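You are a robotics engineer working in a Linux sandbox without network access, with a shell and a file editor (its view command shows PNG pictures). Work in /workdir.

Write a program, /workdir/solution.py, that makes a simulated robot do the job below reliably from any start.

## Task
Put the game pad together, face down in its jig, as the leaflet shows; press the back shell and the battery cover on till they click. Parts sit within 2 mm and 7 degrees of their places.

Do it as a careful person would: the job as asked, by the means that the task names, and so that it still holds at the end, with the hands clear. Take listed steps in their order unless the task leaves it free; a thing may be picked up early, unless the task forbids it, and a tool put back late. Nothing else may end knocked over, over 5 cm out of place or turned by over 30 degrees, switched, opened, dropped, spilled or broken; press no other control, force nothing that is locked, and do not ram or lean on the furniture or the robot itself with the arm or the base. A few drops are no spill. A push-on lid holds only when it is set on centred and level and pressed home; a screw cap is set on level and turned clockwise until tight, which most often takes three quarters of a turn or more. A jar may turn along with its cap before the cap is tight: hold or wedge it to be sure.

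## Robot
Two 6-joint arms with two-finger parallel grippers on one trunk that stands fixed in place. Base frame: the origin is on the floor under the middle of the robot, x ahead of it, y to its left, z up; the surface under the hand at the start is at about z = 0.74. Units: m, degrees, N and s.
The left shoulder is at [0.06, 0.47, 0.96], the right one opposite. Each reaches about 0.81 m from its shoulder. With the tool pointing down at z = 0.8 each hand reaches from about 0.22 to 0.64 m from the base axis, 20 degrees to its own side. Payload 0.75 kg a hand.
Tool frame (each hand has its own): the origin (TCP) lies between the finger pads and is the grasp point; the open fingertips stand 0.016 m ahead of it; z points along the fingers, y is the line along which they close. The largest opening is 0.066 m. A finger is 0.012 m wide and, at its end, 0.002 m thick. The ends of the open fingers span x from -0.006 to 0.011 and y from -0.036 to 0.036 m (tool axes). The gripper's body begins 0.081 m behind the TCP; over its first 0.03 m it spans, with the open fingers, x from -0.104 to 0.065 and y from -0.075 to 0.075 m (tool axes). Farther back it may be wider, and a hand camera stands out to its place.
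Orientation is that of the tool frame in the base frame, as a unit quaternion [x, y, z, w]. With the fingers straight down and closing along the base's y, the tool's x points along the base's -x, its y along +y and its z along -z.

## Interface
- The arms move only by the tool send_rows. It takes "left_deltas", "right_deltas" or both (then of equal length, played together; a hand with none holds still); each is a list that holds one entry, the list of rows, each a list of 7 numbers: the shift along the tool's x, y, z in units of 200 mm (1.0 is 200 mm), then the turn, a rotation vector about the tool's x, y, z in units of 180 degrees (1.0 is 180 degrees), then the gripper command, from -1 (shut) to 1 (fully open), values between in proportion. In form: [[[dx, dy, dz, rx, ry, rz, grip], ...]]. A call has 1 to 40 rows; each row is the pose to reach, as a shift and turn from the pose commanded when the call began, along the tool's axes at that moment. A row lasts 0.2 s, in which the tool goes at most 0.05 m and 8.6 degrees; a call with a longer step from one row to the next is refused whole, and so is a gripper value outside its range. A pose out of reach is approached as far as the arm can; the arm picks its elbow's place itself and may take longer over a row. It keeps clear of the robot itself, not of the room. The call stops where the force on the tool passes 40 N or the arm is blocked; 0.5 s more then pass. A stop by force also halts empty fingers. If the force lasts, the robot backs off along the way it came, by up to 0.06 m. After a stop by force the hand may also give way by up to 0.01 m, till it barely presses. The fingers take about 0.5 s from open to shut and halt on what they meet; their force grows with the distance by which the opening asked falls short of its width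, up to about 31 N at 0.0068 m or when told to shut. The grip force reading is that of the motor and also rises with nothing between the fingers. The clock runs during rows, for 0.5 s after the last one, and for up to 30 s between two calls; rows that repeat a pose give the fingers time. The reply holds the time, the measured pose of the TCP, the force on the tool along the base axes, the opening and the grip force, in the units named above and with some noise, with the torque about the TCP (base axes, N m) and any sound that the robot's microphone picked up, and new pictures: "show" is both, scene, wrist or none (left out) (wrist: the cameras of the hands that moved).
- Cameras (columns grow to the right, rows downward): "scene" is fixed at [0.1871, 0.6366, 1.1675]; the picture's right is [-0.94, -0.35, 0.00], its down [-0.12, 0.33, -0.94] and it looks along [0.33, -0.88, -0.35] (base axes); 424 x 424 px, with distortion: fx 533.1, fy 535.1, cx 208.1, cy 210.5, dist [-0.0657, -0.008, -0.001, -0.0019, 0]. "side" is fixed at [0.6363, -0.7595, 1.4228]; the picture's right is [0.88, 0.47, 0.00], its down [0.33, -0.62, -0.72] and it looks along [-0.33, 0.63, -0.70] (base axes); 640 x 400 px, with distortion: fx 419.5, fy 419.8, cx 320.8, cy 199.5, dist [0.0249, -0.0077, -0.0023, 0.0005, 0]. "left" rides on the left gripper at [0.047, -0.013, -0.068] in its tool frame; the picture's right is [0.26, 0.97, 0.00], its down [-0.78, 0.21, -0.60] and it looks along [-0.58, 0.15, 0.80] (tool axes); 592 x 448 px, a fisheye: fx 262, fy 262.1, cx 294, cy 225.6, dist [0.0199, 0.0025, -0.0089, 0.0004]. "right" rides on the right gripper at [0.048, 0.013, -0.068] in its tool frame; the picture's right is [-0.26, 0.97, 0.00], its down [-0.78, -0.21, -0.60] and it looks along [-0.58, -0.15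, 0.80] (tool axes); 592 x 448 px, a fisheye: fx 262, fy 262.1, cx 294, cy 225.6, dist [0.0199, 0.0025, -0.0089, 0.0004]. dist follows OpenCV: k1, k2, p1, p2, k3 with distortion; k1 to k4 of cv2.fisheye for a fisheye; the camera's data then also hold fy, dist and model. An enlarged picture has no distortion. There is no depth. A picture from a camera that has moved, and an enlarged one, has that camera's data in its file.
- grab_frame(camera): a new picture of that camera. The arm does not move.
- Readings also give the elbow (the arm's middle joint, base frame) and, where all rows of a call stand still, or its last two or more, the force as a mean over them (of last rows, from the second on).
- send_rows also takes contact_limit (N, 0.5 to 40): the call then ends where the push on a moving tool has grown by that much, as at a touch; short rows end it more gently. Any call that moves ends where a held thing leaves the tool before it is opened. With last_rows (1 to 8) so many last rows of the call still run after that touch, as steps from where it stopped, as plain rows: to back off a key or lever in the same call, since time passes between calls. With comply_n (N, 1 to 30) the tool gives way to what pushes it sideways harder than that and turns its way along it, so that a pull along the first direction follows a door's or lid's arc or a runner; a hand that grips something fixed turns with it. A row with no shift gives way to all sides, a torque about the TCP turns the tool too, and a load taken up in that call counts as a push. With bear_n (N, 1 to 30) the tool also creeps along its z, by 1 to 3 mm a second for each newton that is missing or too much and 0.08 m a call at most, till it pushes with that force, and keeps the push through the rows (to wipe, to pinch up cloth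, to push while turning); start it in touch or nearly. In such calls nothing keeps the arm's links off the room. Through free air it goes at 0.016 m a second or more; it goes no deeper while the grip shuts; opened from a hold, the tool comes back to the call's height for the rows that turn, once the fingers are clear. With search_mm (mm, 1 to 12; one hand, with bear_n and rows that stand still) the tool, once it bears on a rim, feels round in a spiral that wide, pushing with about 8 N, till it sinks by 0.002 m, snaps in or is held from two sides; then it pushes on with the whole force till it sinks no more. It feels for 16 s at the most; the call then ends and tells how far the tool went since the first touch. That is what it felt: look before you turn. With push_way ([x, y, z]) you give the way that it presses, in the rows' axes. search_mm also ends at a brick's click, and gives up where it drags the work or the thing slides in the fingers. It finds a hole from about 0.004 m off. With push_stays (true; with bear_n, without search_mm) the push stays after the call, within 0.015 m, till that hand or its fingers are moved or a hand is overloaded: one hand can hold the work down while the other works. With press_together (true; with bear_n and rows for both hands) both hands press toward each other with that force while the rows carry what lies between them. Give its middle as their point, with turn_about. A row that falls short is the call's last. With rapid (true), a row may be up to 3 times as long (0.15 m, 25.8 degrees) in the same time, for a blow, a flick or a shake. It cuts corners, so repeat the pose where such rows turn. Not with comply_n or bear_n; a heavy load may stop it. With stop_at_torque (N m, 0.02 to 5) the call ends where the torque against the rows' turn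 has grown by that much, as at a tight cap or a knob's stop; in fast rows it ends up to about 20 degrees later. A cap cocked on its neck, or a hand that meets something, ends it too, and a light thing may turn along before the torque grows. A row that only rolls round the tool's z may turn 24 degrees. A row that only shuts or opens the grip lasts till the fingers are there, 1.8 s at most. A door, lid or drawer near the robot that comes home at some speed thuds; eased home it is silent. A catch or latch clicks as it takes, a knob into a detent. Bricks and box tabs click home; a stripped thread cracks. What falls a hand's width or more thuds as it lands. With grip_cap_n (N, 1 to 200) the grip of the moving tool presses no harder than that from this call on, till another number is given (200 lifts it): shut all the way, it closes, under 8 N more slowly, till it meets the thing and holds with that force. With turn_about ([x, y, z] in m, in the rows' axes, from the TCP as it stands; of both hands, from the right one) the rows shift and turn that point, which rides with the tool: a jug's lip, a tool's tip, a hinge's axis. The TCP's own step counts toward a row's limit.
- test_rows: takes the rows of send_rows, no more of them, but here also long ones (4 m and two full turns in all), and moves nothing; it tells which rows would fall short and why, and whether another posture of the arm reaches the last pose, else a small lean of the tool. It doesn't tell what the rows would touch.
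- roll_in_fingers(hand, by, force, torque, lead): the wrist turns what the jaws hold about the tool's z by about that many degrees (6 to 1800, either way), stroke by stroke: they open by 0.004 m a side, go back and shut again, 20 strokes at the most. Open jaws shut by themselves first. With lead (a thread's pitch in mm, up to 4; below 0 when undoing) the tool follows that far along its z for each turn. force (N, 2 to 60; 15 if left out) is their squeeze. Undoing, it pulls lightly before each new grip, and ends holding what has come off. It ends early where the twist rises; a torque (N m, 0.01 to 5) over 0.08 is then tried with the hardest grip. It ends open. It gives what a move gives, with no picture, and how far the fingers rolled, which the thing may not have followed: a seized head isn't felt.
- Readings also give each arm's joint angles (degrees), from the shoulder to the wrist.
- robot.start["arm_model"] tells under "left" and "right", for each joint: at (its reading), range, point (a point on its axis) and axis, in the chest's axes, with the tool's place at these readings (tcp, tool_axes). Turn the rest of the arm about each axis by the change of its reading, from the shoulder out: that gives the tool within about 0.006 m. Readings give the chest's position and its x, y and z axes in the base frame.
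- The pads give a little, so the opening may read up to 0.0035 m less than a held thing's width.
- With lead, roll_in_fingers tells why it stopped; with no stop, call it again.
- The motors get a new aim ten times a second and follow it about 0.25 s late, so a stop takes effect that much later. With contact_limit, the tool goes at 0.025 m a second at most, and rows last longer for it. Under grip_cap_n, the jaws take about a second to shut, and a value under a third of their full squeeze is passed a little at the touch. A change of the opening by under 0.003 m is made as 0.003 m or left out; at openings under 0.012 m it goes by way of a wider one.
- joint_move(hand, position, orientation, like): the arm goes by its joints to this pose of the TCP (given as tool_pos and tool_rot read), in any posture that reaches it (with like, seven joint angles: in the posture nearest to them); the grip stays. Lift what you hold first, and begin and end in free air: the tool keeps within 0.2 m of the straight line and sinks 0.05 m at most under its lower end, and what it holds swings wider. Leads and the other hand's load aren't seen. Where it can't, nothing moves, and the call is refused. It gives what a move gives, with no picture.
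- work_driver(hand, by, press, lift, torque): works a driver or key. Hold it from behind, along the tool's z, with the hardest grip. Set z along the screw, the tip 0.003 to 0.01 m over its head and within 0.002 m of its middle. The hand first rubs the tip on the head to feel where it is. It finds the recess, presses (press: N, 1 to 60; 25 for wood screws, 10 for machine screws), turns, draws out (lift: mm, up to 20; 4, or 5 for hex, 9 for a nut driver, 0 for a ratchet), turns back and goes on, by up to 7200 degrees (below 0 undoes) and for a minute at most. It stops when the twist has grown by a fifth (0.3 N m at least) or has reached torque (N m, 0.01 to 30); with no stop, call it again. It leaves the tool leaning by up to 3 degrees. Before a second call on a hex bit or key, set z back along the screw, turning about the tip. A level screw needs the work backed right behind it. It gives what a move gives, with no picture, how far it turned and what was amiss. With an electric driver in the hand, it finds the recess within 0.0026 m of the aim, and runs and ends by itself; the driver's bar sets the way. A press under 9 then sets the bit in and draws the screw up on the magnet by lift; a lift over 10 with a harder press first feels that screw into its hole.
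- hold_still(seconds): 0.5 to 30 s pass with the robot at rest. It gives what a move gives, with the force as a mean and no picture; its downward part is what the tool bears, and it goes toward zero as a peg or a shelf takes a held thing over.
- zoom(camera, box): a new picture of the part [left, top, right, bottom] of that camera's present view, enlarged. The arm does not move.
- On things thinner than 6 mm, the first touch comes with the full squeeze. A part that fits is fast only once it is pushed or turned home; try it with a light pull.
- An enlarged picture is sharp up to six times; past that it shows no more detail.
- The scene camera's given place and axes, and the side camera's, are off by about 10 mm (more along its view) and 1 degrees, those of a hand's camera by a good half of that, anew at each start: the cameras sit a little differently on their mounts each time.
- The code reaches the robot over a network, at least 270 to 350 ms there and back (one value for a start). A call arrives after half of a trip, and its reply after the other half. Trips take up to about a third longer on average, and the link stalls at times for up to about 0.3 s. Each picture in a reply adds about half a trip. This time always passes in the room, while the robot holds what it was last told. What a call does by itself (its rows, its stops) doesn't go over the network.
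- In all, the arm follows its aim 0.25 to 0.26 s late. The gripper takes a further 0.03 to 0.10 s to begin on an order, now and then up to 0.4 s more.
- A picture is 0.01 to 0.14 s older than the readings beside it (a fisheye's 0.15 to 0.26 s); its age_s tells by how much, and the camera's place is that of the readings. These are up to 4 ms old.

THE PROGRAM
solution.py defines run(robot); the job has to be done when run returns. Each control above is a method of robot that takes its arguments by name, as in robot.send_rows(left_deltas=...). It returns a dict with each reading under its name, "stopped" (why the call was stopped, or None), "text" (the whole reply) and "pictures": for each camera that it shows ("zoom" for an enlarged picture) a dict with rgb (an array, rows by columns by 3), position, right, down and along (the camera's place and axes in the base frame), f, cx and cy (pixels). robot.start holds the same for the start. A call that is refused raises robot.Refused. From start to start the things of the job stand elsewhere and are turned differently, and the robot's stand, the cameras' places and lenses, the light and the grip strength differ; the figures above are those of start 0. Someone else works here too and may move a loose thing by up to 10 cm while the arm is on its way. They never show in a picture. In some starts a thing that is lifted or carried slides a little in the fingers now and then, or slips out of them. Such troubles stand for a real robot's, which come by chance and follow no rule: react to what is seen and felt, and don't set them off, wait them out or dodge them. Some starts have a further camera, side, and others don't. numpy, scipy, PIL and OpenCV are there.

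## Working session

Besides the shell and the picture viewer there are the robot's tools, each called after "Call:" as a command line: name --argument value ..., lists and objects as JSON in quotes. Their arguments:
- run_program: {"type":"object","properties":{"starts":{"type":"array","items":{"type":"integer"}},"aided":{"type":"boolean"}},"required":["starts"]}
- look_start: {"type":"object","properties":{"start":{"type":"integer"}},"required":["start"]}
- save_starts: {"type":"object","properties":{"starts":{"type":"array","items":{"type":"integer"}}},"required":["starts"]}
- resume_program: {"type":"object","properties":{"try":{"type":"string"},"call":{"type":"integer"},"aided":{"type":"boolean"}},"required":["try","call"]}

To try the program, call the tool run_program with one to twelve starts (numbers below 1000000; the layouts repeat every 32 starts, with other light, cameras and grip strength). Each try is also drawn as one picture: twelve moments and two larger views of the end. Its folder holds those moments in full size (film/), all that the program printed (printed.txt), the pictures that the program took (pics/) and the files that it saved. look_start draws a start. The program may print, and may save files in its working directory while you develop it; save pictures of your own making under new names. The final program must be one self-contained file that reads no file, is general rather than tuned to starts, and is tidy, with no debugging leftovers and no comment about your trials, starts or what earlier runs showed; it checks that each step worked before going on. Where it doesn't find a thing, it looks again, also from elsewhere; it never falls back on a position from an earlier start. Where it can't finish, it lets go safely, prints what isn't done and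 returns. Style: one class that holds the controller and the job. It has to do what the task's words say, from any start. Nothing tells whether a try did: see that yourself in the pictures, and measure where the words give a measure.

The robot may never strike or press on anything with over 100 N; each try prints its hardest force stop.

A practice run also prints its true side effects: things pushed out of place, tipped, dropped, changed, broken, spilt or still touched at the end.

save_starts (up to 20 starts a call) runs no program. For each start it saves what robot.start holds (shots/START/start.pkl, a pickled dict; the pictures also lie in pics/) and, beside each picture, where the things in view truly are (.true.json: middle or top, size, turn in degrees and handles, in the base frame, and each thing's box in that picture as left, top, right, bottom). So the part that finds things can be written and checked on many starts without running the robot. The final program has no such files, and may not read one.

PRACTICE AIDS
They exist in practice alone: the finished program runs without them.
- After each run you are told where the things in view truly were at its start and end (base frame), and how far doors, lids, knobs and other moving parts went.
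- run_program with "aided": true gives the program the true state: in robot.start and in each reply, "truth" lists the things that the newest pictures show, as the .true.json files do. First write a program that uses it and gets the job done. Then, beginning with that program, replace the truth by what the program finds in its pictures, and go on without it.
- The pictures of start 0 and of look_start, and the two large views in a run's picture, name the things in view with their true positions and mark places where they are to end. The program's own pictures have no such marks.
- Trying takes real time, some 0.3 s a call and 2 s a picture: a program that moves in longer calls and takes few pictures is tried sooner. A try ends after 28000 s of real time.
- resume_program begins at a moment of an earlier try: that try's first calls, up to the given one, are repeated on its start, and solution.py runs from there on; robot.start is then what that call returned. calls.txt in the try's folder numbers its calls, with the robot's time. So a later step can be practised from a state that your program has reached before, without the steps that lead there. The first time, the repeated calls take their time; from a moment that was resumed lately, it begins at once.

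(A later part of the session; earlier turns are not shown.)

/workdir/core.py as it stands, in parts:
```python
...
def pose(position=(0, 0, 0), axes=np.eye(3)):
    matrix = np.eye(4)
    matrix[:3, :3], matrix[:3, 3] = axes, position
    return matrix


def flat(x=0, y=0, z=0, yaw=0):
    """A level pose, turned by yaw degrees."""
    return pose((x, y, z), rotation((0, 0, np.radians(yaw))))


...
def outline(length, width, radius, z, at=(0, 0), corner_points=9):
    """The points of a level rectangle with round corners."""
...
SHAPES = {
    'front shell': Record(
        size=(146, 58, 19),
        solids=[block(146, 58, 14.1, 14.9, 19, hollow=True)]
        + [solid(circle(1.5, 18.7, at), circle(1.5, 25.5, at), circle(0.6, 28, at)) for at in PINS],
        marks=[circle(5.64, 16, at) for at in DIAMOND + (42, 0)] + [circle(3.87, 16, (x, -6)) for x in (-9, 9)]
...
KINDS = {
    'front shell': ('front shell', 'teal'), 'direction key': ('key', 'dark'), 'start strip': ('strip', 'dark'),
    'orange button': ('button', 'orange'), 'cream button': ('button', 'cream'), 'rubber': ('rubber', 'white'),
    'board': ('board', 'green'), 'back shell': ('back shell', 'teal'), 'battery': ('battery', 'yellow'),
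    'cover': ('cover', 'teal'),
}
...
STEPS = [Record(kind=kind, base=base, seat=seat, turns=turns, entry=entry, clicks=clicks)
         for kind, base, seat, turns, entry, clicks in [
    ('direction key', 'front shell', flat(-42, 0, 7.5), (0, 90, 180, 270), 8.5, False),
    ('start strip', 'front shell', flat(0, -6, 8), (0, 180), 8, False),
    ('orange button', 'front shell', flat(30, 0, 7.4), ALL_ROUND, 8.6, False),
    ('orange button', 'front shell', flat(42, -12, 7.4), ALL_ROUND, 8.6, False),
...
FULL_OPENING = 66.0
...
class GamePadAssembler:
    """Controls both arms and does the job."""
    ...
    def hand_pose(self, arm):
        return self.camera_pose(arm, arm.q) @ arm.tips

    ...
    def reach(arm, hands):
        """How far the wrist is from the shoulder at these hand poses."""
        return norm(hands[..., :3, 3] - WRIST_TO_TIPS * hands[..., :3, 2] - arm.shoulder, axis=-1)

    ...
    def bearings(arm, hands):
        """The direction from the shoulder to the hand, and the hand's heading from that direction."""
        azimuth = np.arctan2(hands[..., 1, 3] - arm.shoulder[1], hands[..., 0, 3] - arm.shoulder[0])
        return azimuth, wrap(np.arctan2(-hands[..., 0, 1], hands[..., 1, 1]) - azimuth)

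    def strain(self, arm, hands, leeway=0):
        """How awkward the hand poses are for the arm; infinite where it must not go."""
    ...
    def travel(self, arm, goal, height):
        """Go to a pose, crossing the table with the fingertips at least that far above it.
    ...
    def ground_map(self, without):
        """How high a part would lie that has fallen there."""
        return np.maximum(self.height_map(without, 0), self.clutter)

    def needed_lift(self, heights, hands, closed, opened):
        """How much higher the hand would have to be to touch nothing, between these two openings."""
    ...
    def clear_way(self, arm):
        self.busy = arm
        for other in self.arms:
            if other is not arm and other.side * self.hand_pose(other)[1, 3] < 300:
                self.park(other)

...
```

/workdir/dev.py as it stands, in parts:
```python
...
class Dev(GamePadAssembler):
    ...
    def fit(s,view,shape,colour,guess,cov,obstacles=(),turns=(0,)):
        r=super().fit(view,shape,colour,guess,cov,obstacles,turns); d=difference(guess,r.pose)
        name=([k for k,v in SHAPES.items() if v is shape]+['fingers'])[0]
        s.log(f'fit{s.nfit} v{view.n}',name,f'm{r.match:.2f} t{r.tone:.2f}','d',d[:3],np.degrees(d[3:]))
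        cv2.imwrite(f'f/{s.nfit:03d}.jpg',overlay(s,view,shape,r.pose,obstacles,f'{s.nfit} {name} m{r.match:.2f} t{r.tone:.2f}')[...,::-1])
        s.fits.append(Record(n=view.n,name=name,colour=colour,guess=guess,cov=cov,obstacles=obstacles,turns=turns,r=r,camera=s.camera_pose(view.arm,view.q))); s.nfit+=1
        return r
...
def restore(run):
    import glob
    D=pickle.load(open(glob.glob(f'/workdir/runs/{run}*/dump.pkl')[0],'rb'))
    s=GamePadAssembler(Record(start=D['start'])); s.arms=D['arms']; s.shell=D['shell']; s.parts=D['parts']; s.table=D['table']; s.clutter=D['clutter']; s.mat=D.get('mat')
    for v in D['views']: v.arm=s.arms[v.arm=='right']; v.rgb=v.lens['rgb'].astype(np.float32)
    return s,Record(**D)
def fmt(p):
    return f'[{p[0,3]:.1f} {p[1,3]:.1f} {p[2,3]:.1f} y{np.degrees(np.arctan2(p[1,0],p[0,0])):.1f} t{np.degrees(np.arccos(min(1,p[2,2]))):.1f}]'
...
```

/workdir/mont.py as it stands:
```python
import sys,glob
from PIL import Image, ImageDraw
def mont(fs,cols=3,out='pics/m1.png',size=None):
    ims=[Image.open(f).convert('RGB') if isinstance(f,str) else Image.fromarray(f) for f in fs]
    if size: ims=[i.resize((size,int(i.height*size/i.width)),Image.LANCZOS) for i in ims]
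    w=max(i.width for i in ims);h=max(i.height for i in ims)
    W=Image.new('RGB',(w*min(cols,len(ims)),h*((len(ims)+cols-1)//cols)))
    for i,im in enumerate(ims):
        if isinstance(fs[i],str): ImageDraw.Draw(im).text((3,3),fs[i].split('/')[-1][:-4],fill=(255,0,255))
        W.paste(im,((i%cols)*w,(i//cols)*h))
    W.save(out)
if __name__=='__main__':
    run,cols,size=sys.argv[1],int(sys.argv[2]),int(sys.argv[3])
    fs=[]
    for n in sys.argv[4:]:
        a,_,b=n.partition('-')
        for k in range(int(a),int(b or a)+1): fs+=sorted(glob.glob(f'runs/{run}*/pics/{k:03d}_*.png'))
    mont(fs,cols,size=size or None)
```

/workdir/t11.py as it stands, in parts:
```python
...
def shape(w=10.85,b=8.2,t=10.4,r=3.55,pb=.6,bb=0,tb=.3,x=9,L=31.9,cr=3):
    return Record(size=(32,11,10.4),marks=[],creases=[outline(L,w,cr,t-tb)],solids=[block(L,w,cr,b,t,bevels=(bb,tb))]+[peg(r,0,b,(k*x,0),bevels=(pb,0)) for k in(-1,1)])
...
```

View /workdir/pics/m1.png

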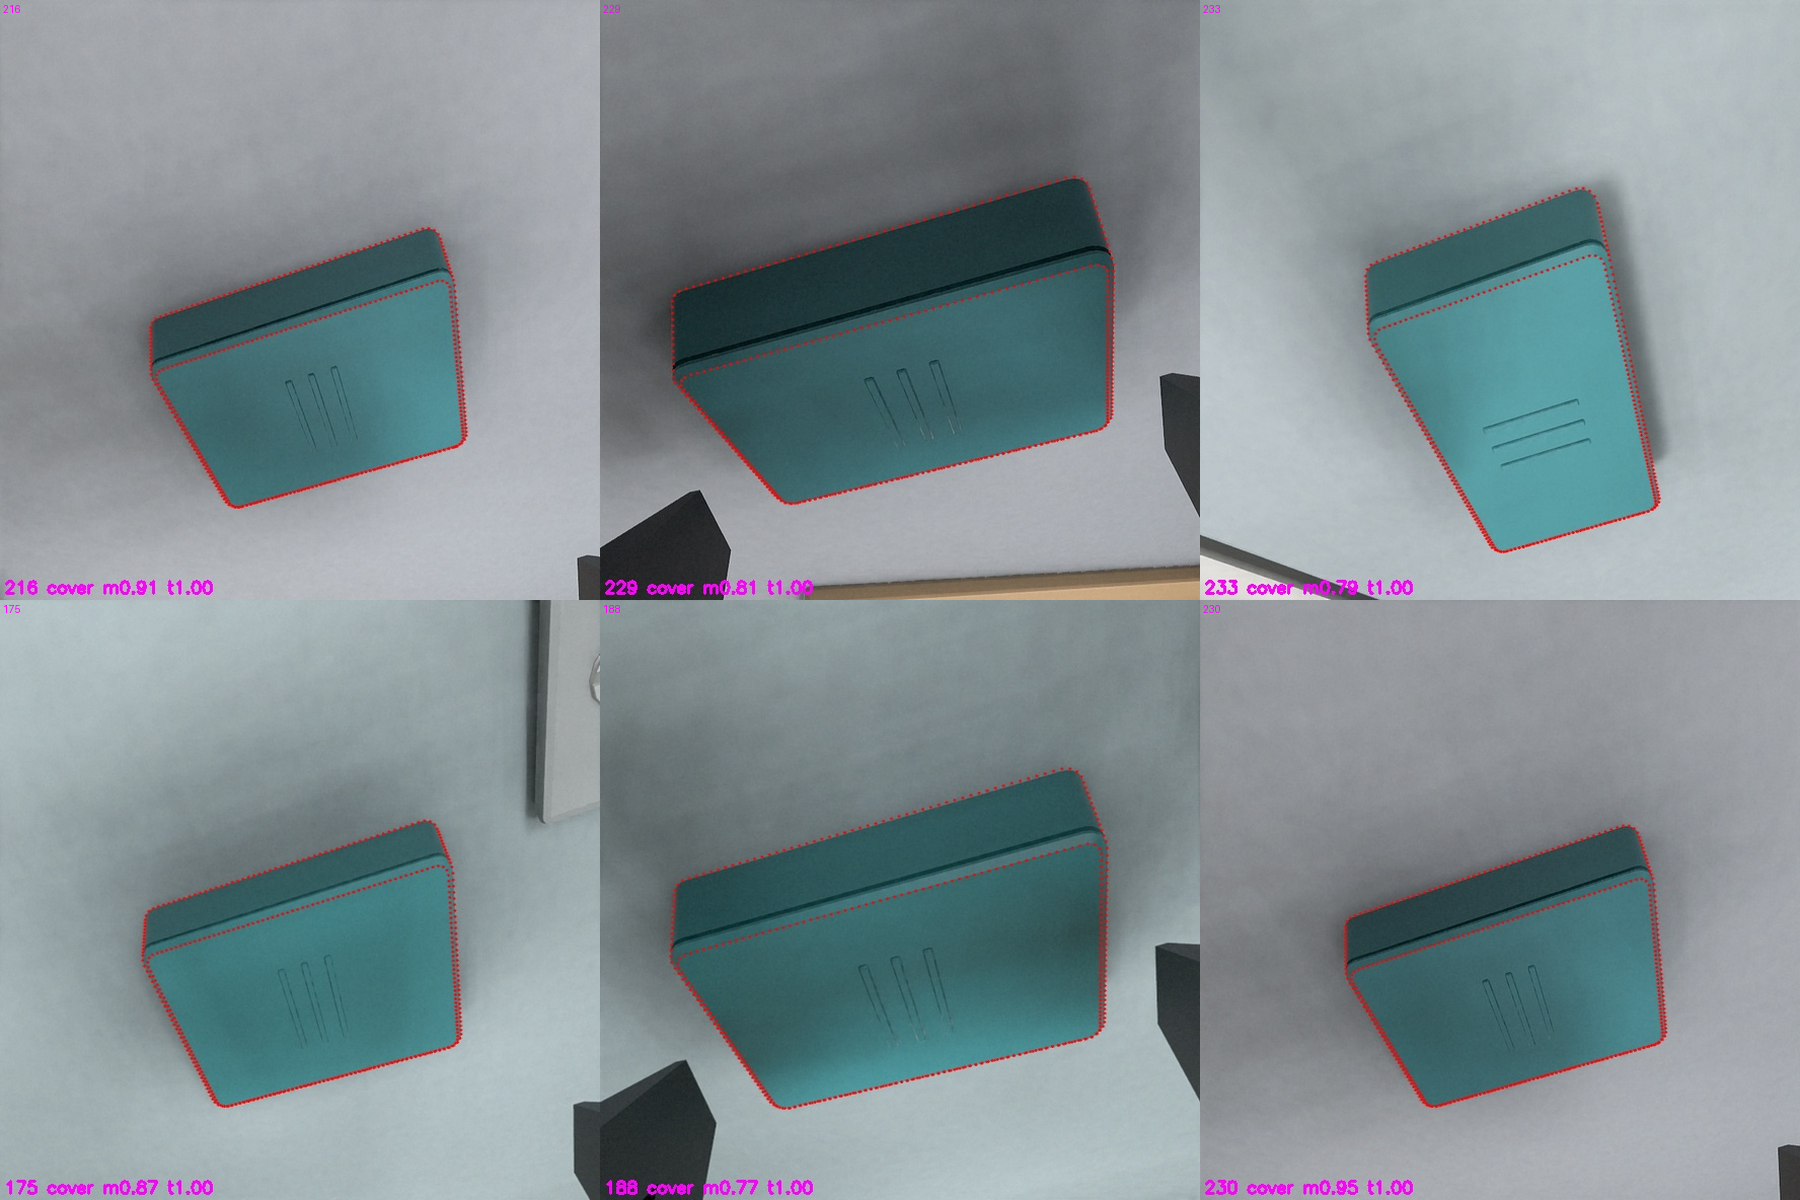

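```bash
cd /workdir && sed -n '/===== 10/,$p' runs/027_start4/log.txt | grep -v "fit[0-9]* v.* m0.[0-6]" | cut -c1-150 | head -70; echo; sed -n '/===== 11/,$p' runs/027_start8/log.txt | cut -c1-170 | head -20;  sed -n '/===== 10/,/===== 11/p' runs/027_start14/log.txt | grep -v "  mv"| cut -c1-150 | head -60
```

```text
 757.4 ===== 10 battery call 305
 757.4 PLAN battery [383.4 11.0 738.6 y45.0 t0.0] right c2.1 w25 l4.5 tilt25 off [3. 0.] 
 762.5   mv r [385.  13. 791.] err [-2.51 -0.99  0.86] [-0.03  0.12 -0.  ] F [-4.3, -5.8, -1.7] rch 491
 762.5 fit176 v100 battery m1.00 t1.00 d [0.27 0.68 0.6 ] [ 0.03 -0.15 -0.27]
 762.5 EXAMINE True [383.1 11.6 739.2 y44.7 t0.2]
 762.5 PLAN battery [383.1 11.6 739.2 y44.7 t0.2] right c2.1 w25 l4.5 tilt25 off [3. 0.] 
 766.2   mv r [385.  13. 754.] err [-1.04  0.06 -0.5 ] [-0.1   0.18  0.02] F [-3.7, -5.4, -1.7] rch 492
 766.2 fit177 v101 battery m0.91 t1.00 d [ 0.18  0.16 -0.24] [ 0.22 -0.33  0.19]
 769.2   mv r [385.  14. 746.] err [ 1.49 -0.58 -0.54] [ 0.1  -0.01  0.04] F [0.4, 1.6, -2.4] rch 492
 771.1   cr 3 [-0.16 -1.02 -1.13] [-0.07  0.41  0.31] 
 773.0   cr 4 [-0.69  0.36  0.33] [-0.42  0.33  0.26] 
 774.4 SET_GRIP 0 -> 24.1 15.7
 776.7   mv r [385.  14. 761.] err [0.33 0.35 0.24] [ 0.   -0.24  0.09] F [5.0, 8.5, -2.5] rch 491
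 776.7 fit178 v102 battery m0.97 t1.00 d [-0.85 -0.08  0.02] [-0.23  0.54 -0.12]
 776.7 HELD True 24.1 chg [ 0.71 -0.05 -0.32  0.26  0.53  0.02] [-56.2 -92.4 15.8 y133.6 t0.3]
 776.7 PICK_UP True
 776.7 BEST_SEAT [0.0 0.0 13.9 y180.0 t0.0]
 782.4   mv r [476. -40. 790.] err [-0.84 -1.63  0.28] [-0.11  0.1  -0.13] F [-9.4, -6.9, -2.2] rch 539
 782.4 fit179 v103 battery m0.94 t1.00 d [ 0.07 -0.1  -0.16] [ 0.73 -0.75  0.16]
 782.4 HELD True 24.1 chg [ 0.07 -0.18  0.09 -0.73 -0.75  0.16] [1.6 -0.8 44.1 y-179.7 t1.0]
 782.4 fit180 v103 back shell m0.98 t0.46 d [-0.94 -0.06 -0.02] [ 0.02  0.24 -0.02]
 785.7   cr 4 [ 0.26 -0.51  0.01] [-0.59 -1.02  0.14] 
 788.0 PROBE 4 [-0.75 -0.69 -0.46] [-0.73 -1.01  0.56] 
 788.0 fit181 v104 battery m0.97 t0.72 d [-0.42  0.14  0.39] [-0.85  0.5  -0.06]
 788.0 HELD True 24.1 chg [ 0.17  0.24 -0.47  0.8   0.5  -0.29] [0.2 -1.0 33.9 y179.7 t0.7]
 788.0 INSERT True
 792.8   mv r [476. -39. 802.] err [ 1.22  0.04 -0.15] [ 0.35 -0.09  0.03] F [11.4, 8.6, -0.9] rch 538
 792.8 fit182 v105 back shell m0.86 t0.30 d [-0.15 -0.31  0.13] [-0.04  0.27 -0.06]
 792.8 fit183 v105 battery m0.99 t1.00 d [ 0.96 -0.04  0.6 ] [-0.6   2.18 -0.63]
 792.8 fit184 v105 battery m0.98 t0.79 d [-0.19 -0.6   0.14] [ 0.01 -1.72  0.01]
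 792.8 SEATING True [ 0.96 -0.04  0.6  -0.6   2.18 -0.63]
 792.8 ===== 11 cover call 323
 792.8 PLAN cover [572.2 -12.4 738.6 y27.0 t0.0] left c25.1 w50 l5 tilt40 off [-0. -4.] spare [390.0 -40.0 738.6 y75.0 t0.0]
 801.1   mv r [ 310. -330.  929.] err [0.14 1.13 1.5 ] [-0.15 -0.16 -0.  ] F [3.4, 1.2, 1.5] rch 341
 807.0   mv l [574. -16. 794.] err [-0.36  0.42  0.75] [0.1  0.06 0.04] F [-3.0, 3.1, -1.0] rch 577
 807.0 fit185 v106 cover m0.72 t0.58 d [-0.04 -0.17 -0.11] [-0.06 -0.05  0.  ]
 807.0 fit186 v106 cover m0.81 t1.00 d [-0.3   8.84 -0.29] [ 1.1  -0.29 20.59]
 807.0 fit188 v106 cover m0.84 t1.00 d [ 0.32 -8.87 -0.3 ] [-1.1  0.2 20.7]
 807.0 fit193 v106 cover m0.71 t0.53 d [-1.54  0.03 -0.38] [ 0.31 -0.25 -0.38]
 807.0 SEARCH_POSE False [567.9 -4.6 738.3 y-132.3 t1.1] 0.84 267
 807.0 EXAMINE False [572.2 -12.4 738.6 y27.0 t0.0]
 816.2   mv l [573. -15. 869.] err [-0.26  0.32  1.5 ] [ 0.11 -0.1  -0.  ] F [14.6, -14.0, 1.2] rch 571
 816.2 UNKNOWN_PARTS cover[570  -5 739]1.1
 816.2 PLAN cover [569.6 -5.0 738.6 y48.4 t0.0] left c20.8 w50 l5 tilt40 off [-0. -4.] spare [390.0 -40.0 738.6 y75.0 t0.0]
 820.2   mv l [572.  -7. 794.] err [-0.57  0.02  1.11] [-0.03  0.18 -0.05] F [-3.2, 3.2, -1.9] rch 561
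 820.2 fit198 v108 cover m0.86 t1.00 d [-0.58  1.18 -0.79] [-0.29 -0.05 -0.25]
 820.2 fit199 v108 cover m0.87 t1.00 d [-0.58  1.13 -0.83] [-0.34 -0.09 -0.22]
 820.2 fit200 v108 cover m0.78 t0.66 d [-7.14 -0.01 -0.62] [-0.13  1.14 -0.24]
 820.2 fit201 v108 cover m0.84 t1.00 d [ 0.56 -1.11 -0.85] [ 0.38  0.13 -0.15]
 820.2 fit202 v108 cover m0.76 t0.48 d [ 0.2   0.11 -0.1 ] [ 0.6  -0.05 -0.23]
 820.2 fit203 v108 cover m0.70 t0.45 d [-0.38 -0.26  4.53] [-0.7   0.44  0.32]
 820.2 fit204 v108 cover m0.75 t0.55 d [-5.03 -0.17 -0.4 ] [-0.03  1.8  -0.01]
 820.2 fit205 v108 cover m0.75 t0.45 d [ 0.69  0.92 -4.75] [ 1.56 -0.07  0.22]
 820.2 fit206 v108 cover m0.73 t0.54 d [ 4.94 -0.06  0.18] [-0.02 -0.58  1.07]
 820.2 fit207 v108 cover m0.76 t1.00 d [-0.59 -1.23  1.77] [-1.56  0.    0.36]
 820.2 fit208 v108 cover m0.76 t0.66 d [-4.97  0.02 -0.11] [-0.16 -0.95  0.34]
 820.2 fit209 v108 cover m0.75 t1.00 d [ 0.37  0.57 -0.19] [-1.98 -0.62 -0.53]
 820.2 fit210 v108 cover m0.76 t0.66 d [ 4.98 -0.02 -0.1 ] [0.19 0.96 0.35]
 820.2 SEARCH_POSE True [568.4 -4.7 737.8 y48.1 t0.4] 0.87 293
 820.2 EXAMINE True [568.4 -4.7 737.9 y48.1 t0.3]
 820.2 PLAN cover [568.4 -4.7 737.9 y48.1 t0.3] left c20.4 w50 l5 tilt40 off [-0. -4.] spare [390.0 -40.0 738.6 y75.0 t0.0]
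 828.6   mv l [571.  -7. 757.] err [ 1.66  1.87 -0.96] [-0.39  0.2  -0.13] F [1.8, -0.3, -2.4] rch 561
 828.6 fit211 v109 cover m0.88 t1.00 d [-0.21  0.27 -0.15] [ 0.12  0.08 -0.02]
 831.6   mv l [571.  -7. 746.] err [-0.42 -0.58  1.09] [-0.04 -0.02  0.12] F [7.9, -8.0, -1.5] rch 561
 833.2   cr 4 [ 0.05 -0.09  0.6 ] [-0.2  -0.14 -0.02] 
 834.9 SET_GRIP 0 -> 49.9 9.5
 837.1   mv l [571.  -7. 762.] err [-0.49 -0.16 -1.  ] [ 0.16  0.15 -0.16] F [6.2, -5.4, -2.2] rch 560
 837.1 fit212 v110 cover m0.83 t1.00 d [ 0.08 -0.15 -0.07] [-0.02  0.02  0.05]
 837.1 fit213 v110 cover m0.85 t0.92 d [-0.02  0.04  0.08] [-0.49 -0.29  0.8 ]
 837.1 fit214 v110 cover m0.85 t1.00 d [ 0.04 -1.43  1.64] [-5.16  0.08  0.02]

 871.2 ===== 11 cover call 365
 871.2 PLAN cover [388.0 -157.9 742.3 y-5.4 t0.0] right c13.3 w34 l5 tilt40 off [4. 0.] 
 716.7 ===== 10 battery call 293
 716.7 PLAN battery [395.2 203.4 740.8 y69.4 t0.0] left c2.7 w25 l4.5 tilt25 off [-3.  0.] 
 724.3 fit227 v91 battery m0.97 t1.00 d [-0.23 -0.13  0.32] [-0.12  0.66 -0.51]
 724.3 EXAMINE True [395.3 203.1 741.1 y68.9 t0.7]
 724.3 PLAN battery [395.3 203.1 741.1 y68.9 t0.7] left c2.7 w25 l4.5 tilt25 off [-3.  0.] 
 727.9 fit228 v92 battery m0.99 t1.00 d [ 0.04  0.04 -0.3 ] [ 0.09 -0.72 -0.02]
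 732.5   cr 4 [-0.03 -0.06 -0.15] [ 0.06 -0.23  0.17] 
 734.2 SET_GRIP 0 -> 24.0 15.5
 736.4 fit229 v93 battery m0.96 t1.00 d [-0.36  0.08  0.39] [-0.24 -0.   -0.05]
 736.4 HELD True 24.0 chg [-0.49 -0.11 -0.2  -0.2   0.    0.15] [-153.1 -83.5 14.8 y159.4 t0.3]
 736.4 PICK_UP True
 736.4 BEST_SEAT [0.0 0.0 13.9 y0.0 t0.0]
 740.8 fit230 v94 battery m1.00 t1.00 d [0.24 0.12 0.16] [ 0.06  0.52 -0.08]
 740.8 HELD True 24.0 chg [ 0.19 -0.11 -0.29  0.09 -0.52  0.05] [-2.2 -2.2 42.3 y179.8 t0.5]
 740.8 fit231 v94 back shell m0.96 t0.36 d [-0.55 -0.47 -0.03] [ 0.01  0.   -0.01]
 744.1   cr 4 [ 0.99 -0.17  0.15] [-0.35 -0.87 -0.03] 
 745.8   cr 3 [ 0.22 -0.4   0.34] [-0.18 -0.86 -0.16] 
 748.0 PROBE 4 [ 1.31 -1.43  3.67] [-0.48 -1.14 -0.  ] 
 749.9 fit232 v95 battery m1.00 t1.00 d [ 0.03  0.   -0.  ] [ 0.07 -0.1   0.06]
 749.9 HELD True 24.0 chg [ 0.02  0.01  0.    0.04  0.1  -0.09] [0.8 0.3 43.6 y179.8 t0.1]
 749.9 fit233 v95 back shell m0.99 t0.72 d [-0.6  -0.71  0.04] [-0.    0.01  0.  ]
 753.2   cr 4 [ 0.08  0.78 -1.76] [ 0.    0.31 -0.2 ] 
 755.1   cr 4 [ 0.08  0.58 -0.33] [-0.04  0.19 -0.03] 
 762.3 PROBE 4 [ 1.33 -2.3   3.49] [-0.25 -0.48  0.22] stir2
 764.2 fit234 v96 battery m1.00 t1.00 d [ 0.01 -0.02 -0.02] [-0.15 -0.13  0.04]
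 764.2 HELD True 24.0 chg [ 0.    0.    0.03 -0.15  0.13  0.03] [0.3 -0.1 42.4 y179.7 t0.2]
 764.2 fit235 v96 back shell m0.97 t0.70 d [-0.65 -0.6  -0.01] [-0.03  0.03  0.  ]
 767.2   cr 4 [0.61 0.12 0.39] [-0.25  0.18 -0.08] 
 768.9   cr 3 [-0.46 -0.41  0.68] [ 0.02  0.04 -0.08] 
 776.1 PROBE 4 [ 0.12 -3.78  1.05] [-0.17 -0.43  0.3 ] stir4
 778.4 fit236 v97 battery m0.89 t1.00 d [-1.27 -0.17  0.24] [0.15 5.66 0.14]
 778.4 HELD True 24.3 chg [-0.81  0.19 -0.14  0.07 -5.66 -0.16] [2.1 0.1 35.6 y180.0 t5.7]
 781.0 fit237 v98 battery m1.00 t1.00 d [0.43 0.19 0.3 ] [ 0.16  0.41 -0.01]
 781.0 HELD True 24.3 chg [ 0.34 -0.18 -0.44  0.15 -0.41 -0.04] [1.3 0.4 43.7 y180.0 t6.0]
 781.0 fit238 v98 back shell m0.97 t0.68 d [-0.44 -0.7   0.06] [-0.03  0.02 -0.05]
 786.0   cr 4 [ 0.97 -0.9   0.96] [-0.27 -0.18 -0.2 ] 
 787.9   cr 3 [-0.78  0.09  0.76] [0.23 0.06 0.17] 
 789.5   cr 3 [0.45 0.39 0.86] [-0.09  0.13 -0.08] 
 796.8 PROBE 4 [ 0.37 -3.47  2.16] [-0.17 -0.5  -0.09] stir4
 798.8 fit239 v99 battery m1.00 t1.00 d [-0.46 -0.03  0.05] [0.53 3.07 0.09]
 798.8 HELD True 24.3 chg [-0.22  0.08 -0.1   0.45 -3.08 -0.25] [0.9 -0.2 42.5 y-180.0 t3.2]
 798.8 fit240 v99 back shell m0.96 t0.64 d [-0.48 -0.75  0.09] [0.08 0.05 0.03]
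 803.5   cr 4 [ 0.21 -0.39 -0.07] [-0.09 -0.04 -0.07] 
 810.8 PROBE 4 [-0.1  -2.69  1.79] [-0.08 -0.27 -0.04] stir4
 812.8 fit241 v100 battery m0.99 t1.00 d [-0.62  0.07  0.36] [ 0.07  4.43 -0.13]
 812.8 HELD True 24.3 chg [-0.35 -0.07 -0.43  0.06 -4.43  0.07] [3.5 0.7 36.0 y179.8 t4.7]
 815.5 fit242 v101 battery m1.00 t1.00 d [0.14 0.08 0.1 ] [ 0.08 -0.08 -0.02]
 815.5 HELD True 24.3 chg [ 0.11 -0.07 -0.12  0.08  0.08  0.  ] [1.2 1.0 42.5 y179.8 t4.5]
 815.5 fit243 v101 back shell m0.98 t0.63 d [-0.48 -0.61 -0.04] [0.01 0.06 0.02]
 820.6   cr 4 [ 0.04  0.45 -0.75] [ 0.12  0.19 -0.07] 
 827.7 PROBE 4 [ 0.27 -2.81  1.54] [ 0.03 -0.35 -0.04] stir4
 829.7 fit244 v102 battery m0.98 t1.00 d [-0.77 -0.07  0.29] [ 0.06  5.62 -0.08]
 829.7 HELD True 24.3 chg [-0.4   0.08 -0.39  0.03 -5.62  0.  ] [1.8 0.6 35.7 y179.7 t6.0]
 832.5 fit245 v103 battery m1.00 t1.00 d [ 0.15  0.1  -0.01] [ 0.49 -0.61  0.02]
 832.5 HELD True 24.3 chg [ 0.11 -0.07  0.02  0.48  0.61 -0.06] [1.4 1.1 44.8 y-180.0 t5.3]
 832.5 fit246 v103 back shell m0.99 t0.64 d [-0.37 -0.7   0.06] [0.08 0.06 0.02]
 837.5   cr 4 [-0.92 -0.81 -0.24] [ 0.31 -0.27 -0.06] 
 839.1   cr 3 [ 1.04 -1.22  0.79] [-0.16 -0.37  0.04] 
 841.1   cr 3 [ 0.16 -0.04  1.82] [ 0.09 -0.01  0.11] 
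 843.1   cr 4 [ 0.38 -0.85  1.61] [ 0.1  -0.08 -0.1 ] 
```

```bash
cd /workdir && cat > ck.py <<'E'
from dev import *
import glob
def load(run,i):
    D=pickle.load(open(glob.glob(f'/workdir/runs/{run}/ck{i}.pkl')[0],'rb'))
    s=GamePadAssembler(Record(start=D['start'])); s.__dict__.update(D['state'])
    for p in [s.shell,*s.parts,*s.fitted]: p.shape=SHAPES[KINDS[p.kind][0]]
    return s
E
python - <<'E'
from ck import *
s=load('027_start8',11); part=[p for p in s.parts if p.kind=='cover'][0]
plan=s.plan(part,STEPS[11]); arm=plan.arm; hand=part.pose@plan.grip.hand
print(fmt(hand), np.degrees(s.bearings(arm,hand)), s.reach(arm,hand), s.strain(arm,hand))
for a in s.arms: print(a.name,fmt(s.hand_pose(a)),np.degrees(a.q),np.degrees(s.bearings(a,s.hand_pose(a))), s.reach(a,s.hand_pose(a)))
print(np.degrees(arm.limits))
s.follow=lambda arm,path,t: print('ok',len(path),np.degrees(path[-1]))
jf=s.joints_for
def j(arm,hand,near):
    try: return jf(arm,hand,near)
    except Unreachable as e: print(e,arm.name,fmt(hand),np.degrees(near),s.reach(arm,hand)); raise
s.joints_for=j
s.clear_way(arm)
lift = s.needed_lift(s.ground_map(part), hand, FULL_OPENING, FULL_OPENING) + 15
print(lift)
s.travel(arm, flat(z=max(lift, 35 + part.shape.size[0] / 4)) @ hand, 55)
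E
```

```text
[391.6 -158.2 750.5 y174.6 t140.0] [ 43.22 -48.66] 380.65059607216796 1.9311206195805881
left [525.0 -3.6 798.4 y89.9 t151.7] [ 37.88  67.71  28.09  25.71  68.19 -59.7 ] [-45.53 -44.96] 598.3722010288691
right [309.5 -329.8 933.7 y179.9 t179.7] [ 29.97  -8.61 121.84  -2.29  65.62  27.51] [ 29.31 -29.37] 343.0736614933744
[[-175.    175.  ]
 [-104.     70.  ]
 [   2.    178.  ]
 [-114.59  114.59]
 [   0.    126.  ]
 [-175.    175.  ]]
a pose is out of reach left [525.0 -3.6 872.3 y89.9 t151.7] [ 37.88  69.24  12.95  24.19  80.71 -54.12] 606.3880113594938
a pose is out of reach left [525.0 -3.6 872.3 y89.9 t151.7] [ 37.88  69.24  12.95  24.19  80.71 -54.12] 606.3880113594938Traceback (most recent call last):
  File "/workdir/core.py", line 473, in travel
    self.move(arm, start, end, goal)
    ~~~~~~~~~^^^^^^^^^^^^^^^^^^^^^^^
  File "/workdir/core.py", line 442, in move
    return self.follow(arm, self.route(arm, waypoints, pace), touching)
                            ~~~~~~~~~~^^^^^^^^^^^^^^^^^^^^^^
  File "/workdir/core.py", line 415, in route
    q = self.joints_for(arm, pose(start[:3, 3] + shift * share, axes), path[-1])
  File "<stdin>", line 10, in j
  File "/workdir/core.py", line 332, in joints_for
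    q = self.inverse(arm, tool, near + arm.errors[:6]) - arm.errors[:6]
        ~~~~~~~~~~~~^^^^^^^^^^^^^^^^^^^^^^^^^^^^^^^^^^
  File "/workdir/core.py", line 320, in inverse
    raise Unreachable('a pose is out of reach')
core.Unreachable: a pose is out of reach

During handling of the above exception, another exception occurred:

Traceback (most recent call last):
  File "<stdin>", line 13, in <module>
  File "/workdir/core.py", line 1185, in clear_way
    self.park(other)
    ~~~~~~~~~^^^^^^^
  File "/workdir/core.py", line 483, in park
    self.travel(arm, downward((310, arm.side * 330, self.table + 190), 0, 0), 130)
    ~~~~~~~~~~~^^^^^^^^^^^^^^^^^^^^^^^^^^^^^^^^^^^^^^^^^^^^^^^^^^^^^^^^^^^^^^^^^^^
  File "/workdir/core.py", line 476, in travel
    self.move(arm, start, middle, end, goal)
    ~~~~~~~~~^^^^^^^^^^^^^^^^^^^^^^^^^^^^^^^
  File "/workdir/core.py", line 442, in move
    return self.follow(arm, self.route(arm, waypoints, pace), touching)
                            ~~~~~~~~~~^^^^^^^^^^^^^^^^^^^^^^
  File "/workdir/core.py", line 415, in route
    q = self.joints_for(arm, pose(start[:3, 3] + shift * share, axes), path[-1])
  File "<stdin>", line 10, in j
  File "/workdir/core.py", line 332, in joints_for
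    q = self.inverse(arm, tool, near + arm.errors[:6]) - arm.errors[:6]
        ~~~~~~~~~~~~^^^^^^^^^^^^^^^^^^^^^^^^^^^^^^^^^^
  File "/workdir/core.py", line 320, in inverse
    raise Unreachable('a pose is out of reach')
core.Unreachable: a pose is out of reach
```

```bash
cd /workdir && sed -n '/===== 11/,$p' runs/027_start4/log.txt | grep -v "fit[0-9]* v" | cut -c1-150 | sed -n 20,32p; grep "cover" runs/027_start4/log.txt | grep -E "^ 8(4|5|6)" | awk '{print $1,$2,$3}' | awk '!s[$3]++'
```

```text
 837.1 PICK_UP True
 845.2   mv l [392. -41. 754.] err [ 0.35  1.55 -0.82] [-0.26  0.54  0.08] F [-2.9, 9.5, 1.4] rch 494
 845.2 HELD True 50.2 chg [-1.57 -0.09 -0.44  1.84  1.05 -1.84] [-5.2 -85.8 8.8 y163.4 t2.8]
 850.0   mv l [392. -41. 760.] err [ 0.25 -0.62  0.22] [-0.18  0.11 -0.47] F [0.7, -0.4, -1.2] rch 494
 854.2   mv l [392. -41. 782.] err [-0.43 -0.42 -1.85] [ 0.03  0.3  -0.3 ] F [2.4, -6.6, -3.2] rch 490
 854.2 LAY_DOWN
 854.2 PLAN cover [390.0 -40.4 740.0 y74.1 t2.7] right c2.8 w34 l5 tilt25 off [3. 0.] 
 860.7   mv l [310. 330. 929.] err [-0.29 -0.92  0.51] [ 0.28 -0.17  0.04] F [4.4, -2.8, 0.9] rch 340
 866.0   mv r [391. -38. 794.] err [-0.19  0.63 -1.04] [-0.16  0.15  0.07] F [1.1, 0.3, -0.1] rch 472
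 866.0 SEARCH_POSE False [391.7 -36.2 740.4 y74.1 t4.3] 0.65 117
 866.0 EXAMINE False [390.0 -40.4 740.0 y74.1 t2.7]
 874.6   mv r [391. -37. 869.] err [-1.03 -1.13 -0.75] [-0.18  0.1   0.29] F [-1.9, -1.0, -2.2] rch 520
 874.6 UNKNOWN_PARTS cover[395 -35 739]0.9
845.2 fit218 v111
854.2 PLAN cover
866.0 fit225 v112
```

```bash
cd /workdir && python - <<'E'
from mont import mont
mont([f'runs/027_start4/f/{n}.jpg' for n in (183,212,218,225)],4,size=450)
E
```

```text
(no output)
```

View /workdir/pics/m1.png

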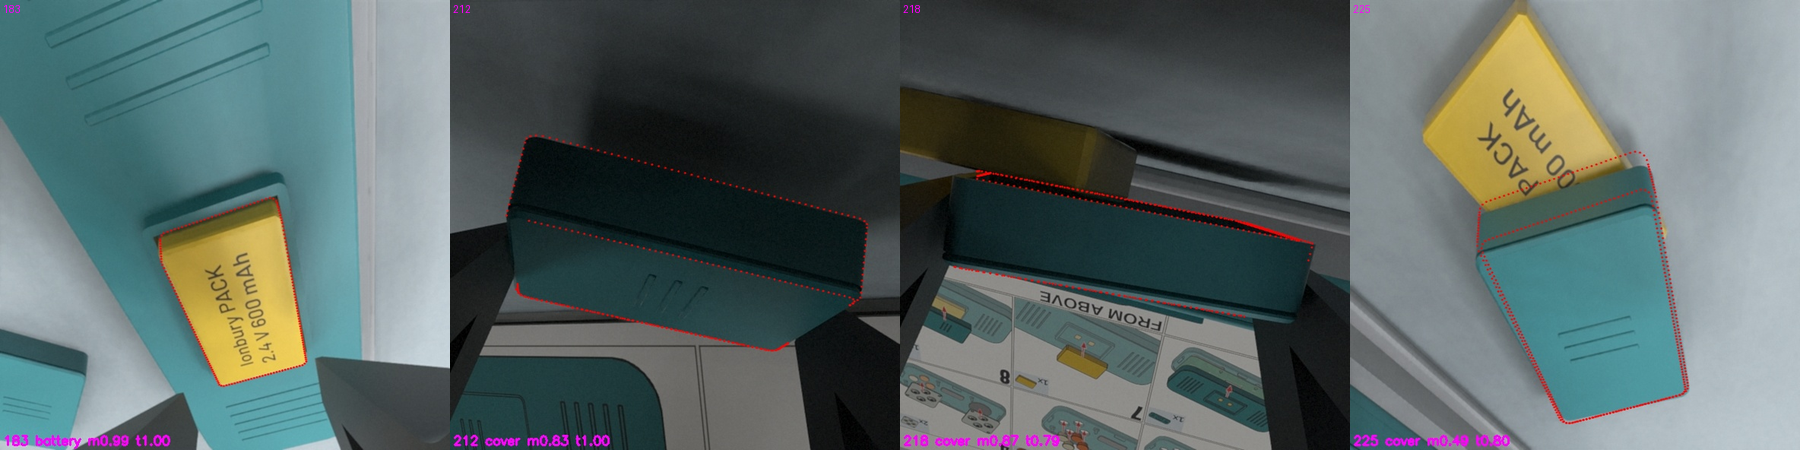

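```bash
cd /workdir && cat > reg.py <<'E'
"""re-run stored fits of one shape with the present model: reg.py shape runs..."""
from dev import *
import glob
from multiprocessing import Pool
def cases(run,name,minm=0.74):
    s,D=restore(run); out=[]; seen=set()
    for i,f in enumerate(D.fits):
        if f.name==name and f.n not in seen and f.r.match>minm and f.r.tone>0.4:
            seen.add(f.n); out.append((i,f))
    return s,D,out
E
cat > t11.py <<'E'
from reg import *
def work(run):
    s,D,cs=cases(run,'cover'); rows=[]
    for i,f in cs[:8]:
        r=[]
        for cr in ([],[outline(50.3,34.3,2.6,9.9)],[outline(50.3,34.3,2.6,10.2)],[outline(50.3,34.3,2.6,10.5)],[outline(50.3,34.3,2.6,10.8)],[outline(50.3,34.3,2.6,11.1)]):
            sh=Record(**vars(SHAPES['cover'])); sh.creases=sh.creases[:1]+cr
            q=s.fit(D.views[f.n],sh,f.colour,f.guess,f.cov,f.obstacles,f.turns); r.append(q.match)
        rows.append((run,i,f.r.match,*r))
    return rows
runs=[os.path.basename(r) for r in sorted(glob.glob('runs/027*'))]
R=sum(Pool(8).map(work,runs),[])
A=np.array([r[2:] for r in R]); print(len(A)); print(A.mean(0)); print(np.percentile(A,10,axis=0)); print(A.min(0))
for r in R:
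    if min(r[3],r[6])<0.9: print(r[0],r[1],np.array(r[2:]))
E
nproc; OMP_NUM_THREADS=1 python t11.py
```

```text
2
Still running in the background as job /tmp/bash_jobs.1000/974c58efd4b7 (pid 5823).
```

```bash
ps aux --sort=-%cpu | head -12; free -m; cat /tmp/bash_jobs.1000/974c58efd4b7/std*
```

```text
USER       PID %CPU %MEM    VSZ   RSS TTY      STAT START   TIME COMMAND
root         1  0.5  0.3  66756 13872 ?        S<Ll 15:01   1:06 /process_api --firecracker-init --addr 0.0.0.0:2024 --max-ws-buffer-size 32768 --block-local-connections --log-vsock-port 5002 --control-vsock-port 5001 --listen-vsock-port 2024 --tcp-readiness-only --auth-required
root        52  0.3  0.0      0     0 ?        S    15:01   0:46 [kswapd0]
root      5338  0.0  0.0      0     0 ?        I    18:09   0:01 [kworker/0:1-virtio_vsock]
root      5352  0.0  0.0      0     0 ?        I    18:17   0:00 [kworker/1:1-cgroup_pidlist_destroy]
               total        used        free      shared  buff/cache   available
Mem:            3984         418        3654          13          71        3566
Swap:              0           0           0
2
```

```bash
kill -- -$(cat /tmp/bash_jobs.1000/974c58efd4b7/pid); cd /workdir && sed -i 's/R=sum(Pool(8).map(work,runs),\[\])/R=sum(map(work,runs),[])/' t11.py && timeout 550 python t11.py
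```

```text
81
[0.88 0.98 0.98 0.96 0.98 0.96 0.94]
[0.79 0.95 0.94 0.89 0.95 0.9  0.87]
[0.74 0.9  0.8  0.78 0.75 0.8  0.76]
027_start0 208 [0.9  0.95 0.9  0.9  0.89 0.91 0.96]
027_start14 262 [0.84 0.99 0.98 0.98 0.75 0.95 0.76]
027_start38 242 [0.86 0.97 0.8  0.84 0.89 0.89 0.85]
```

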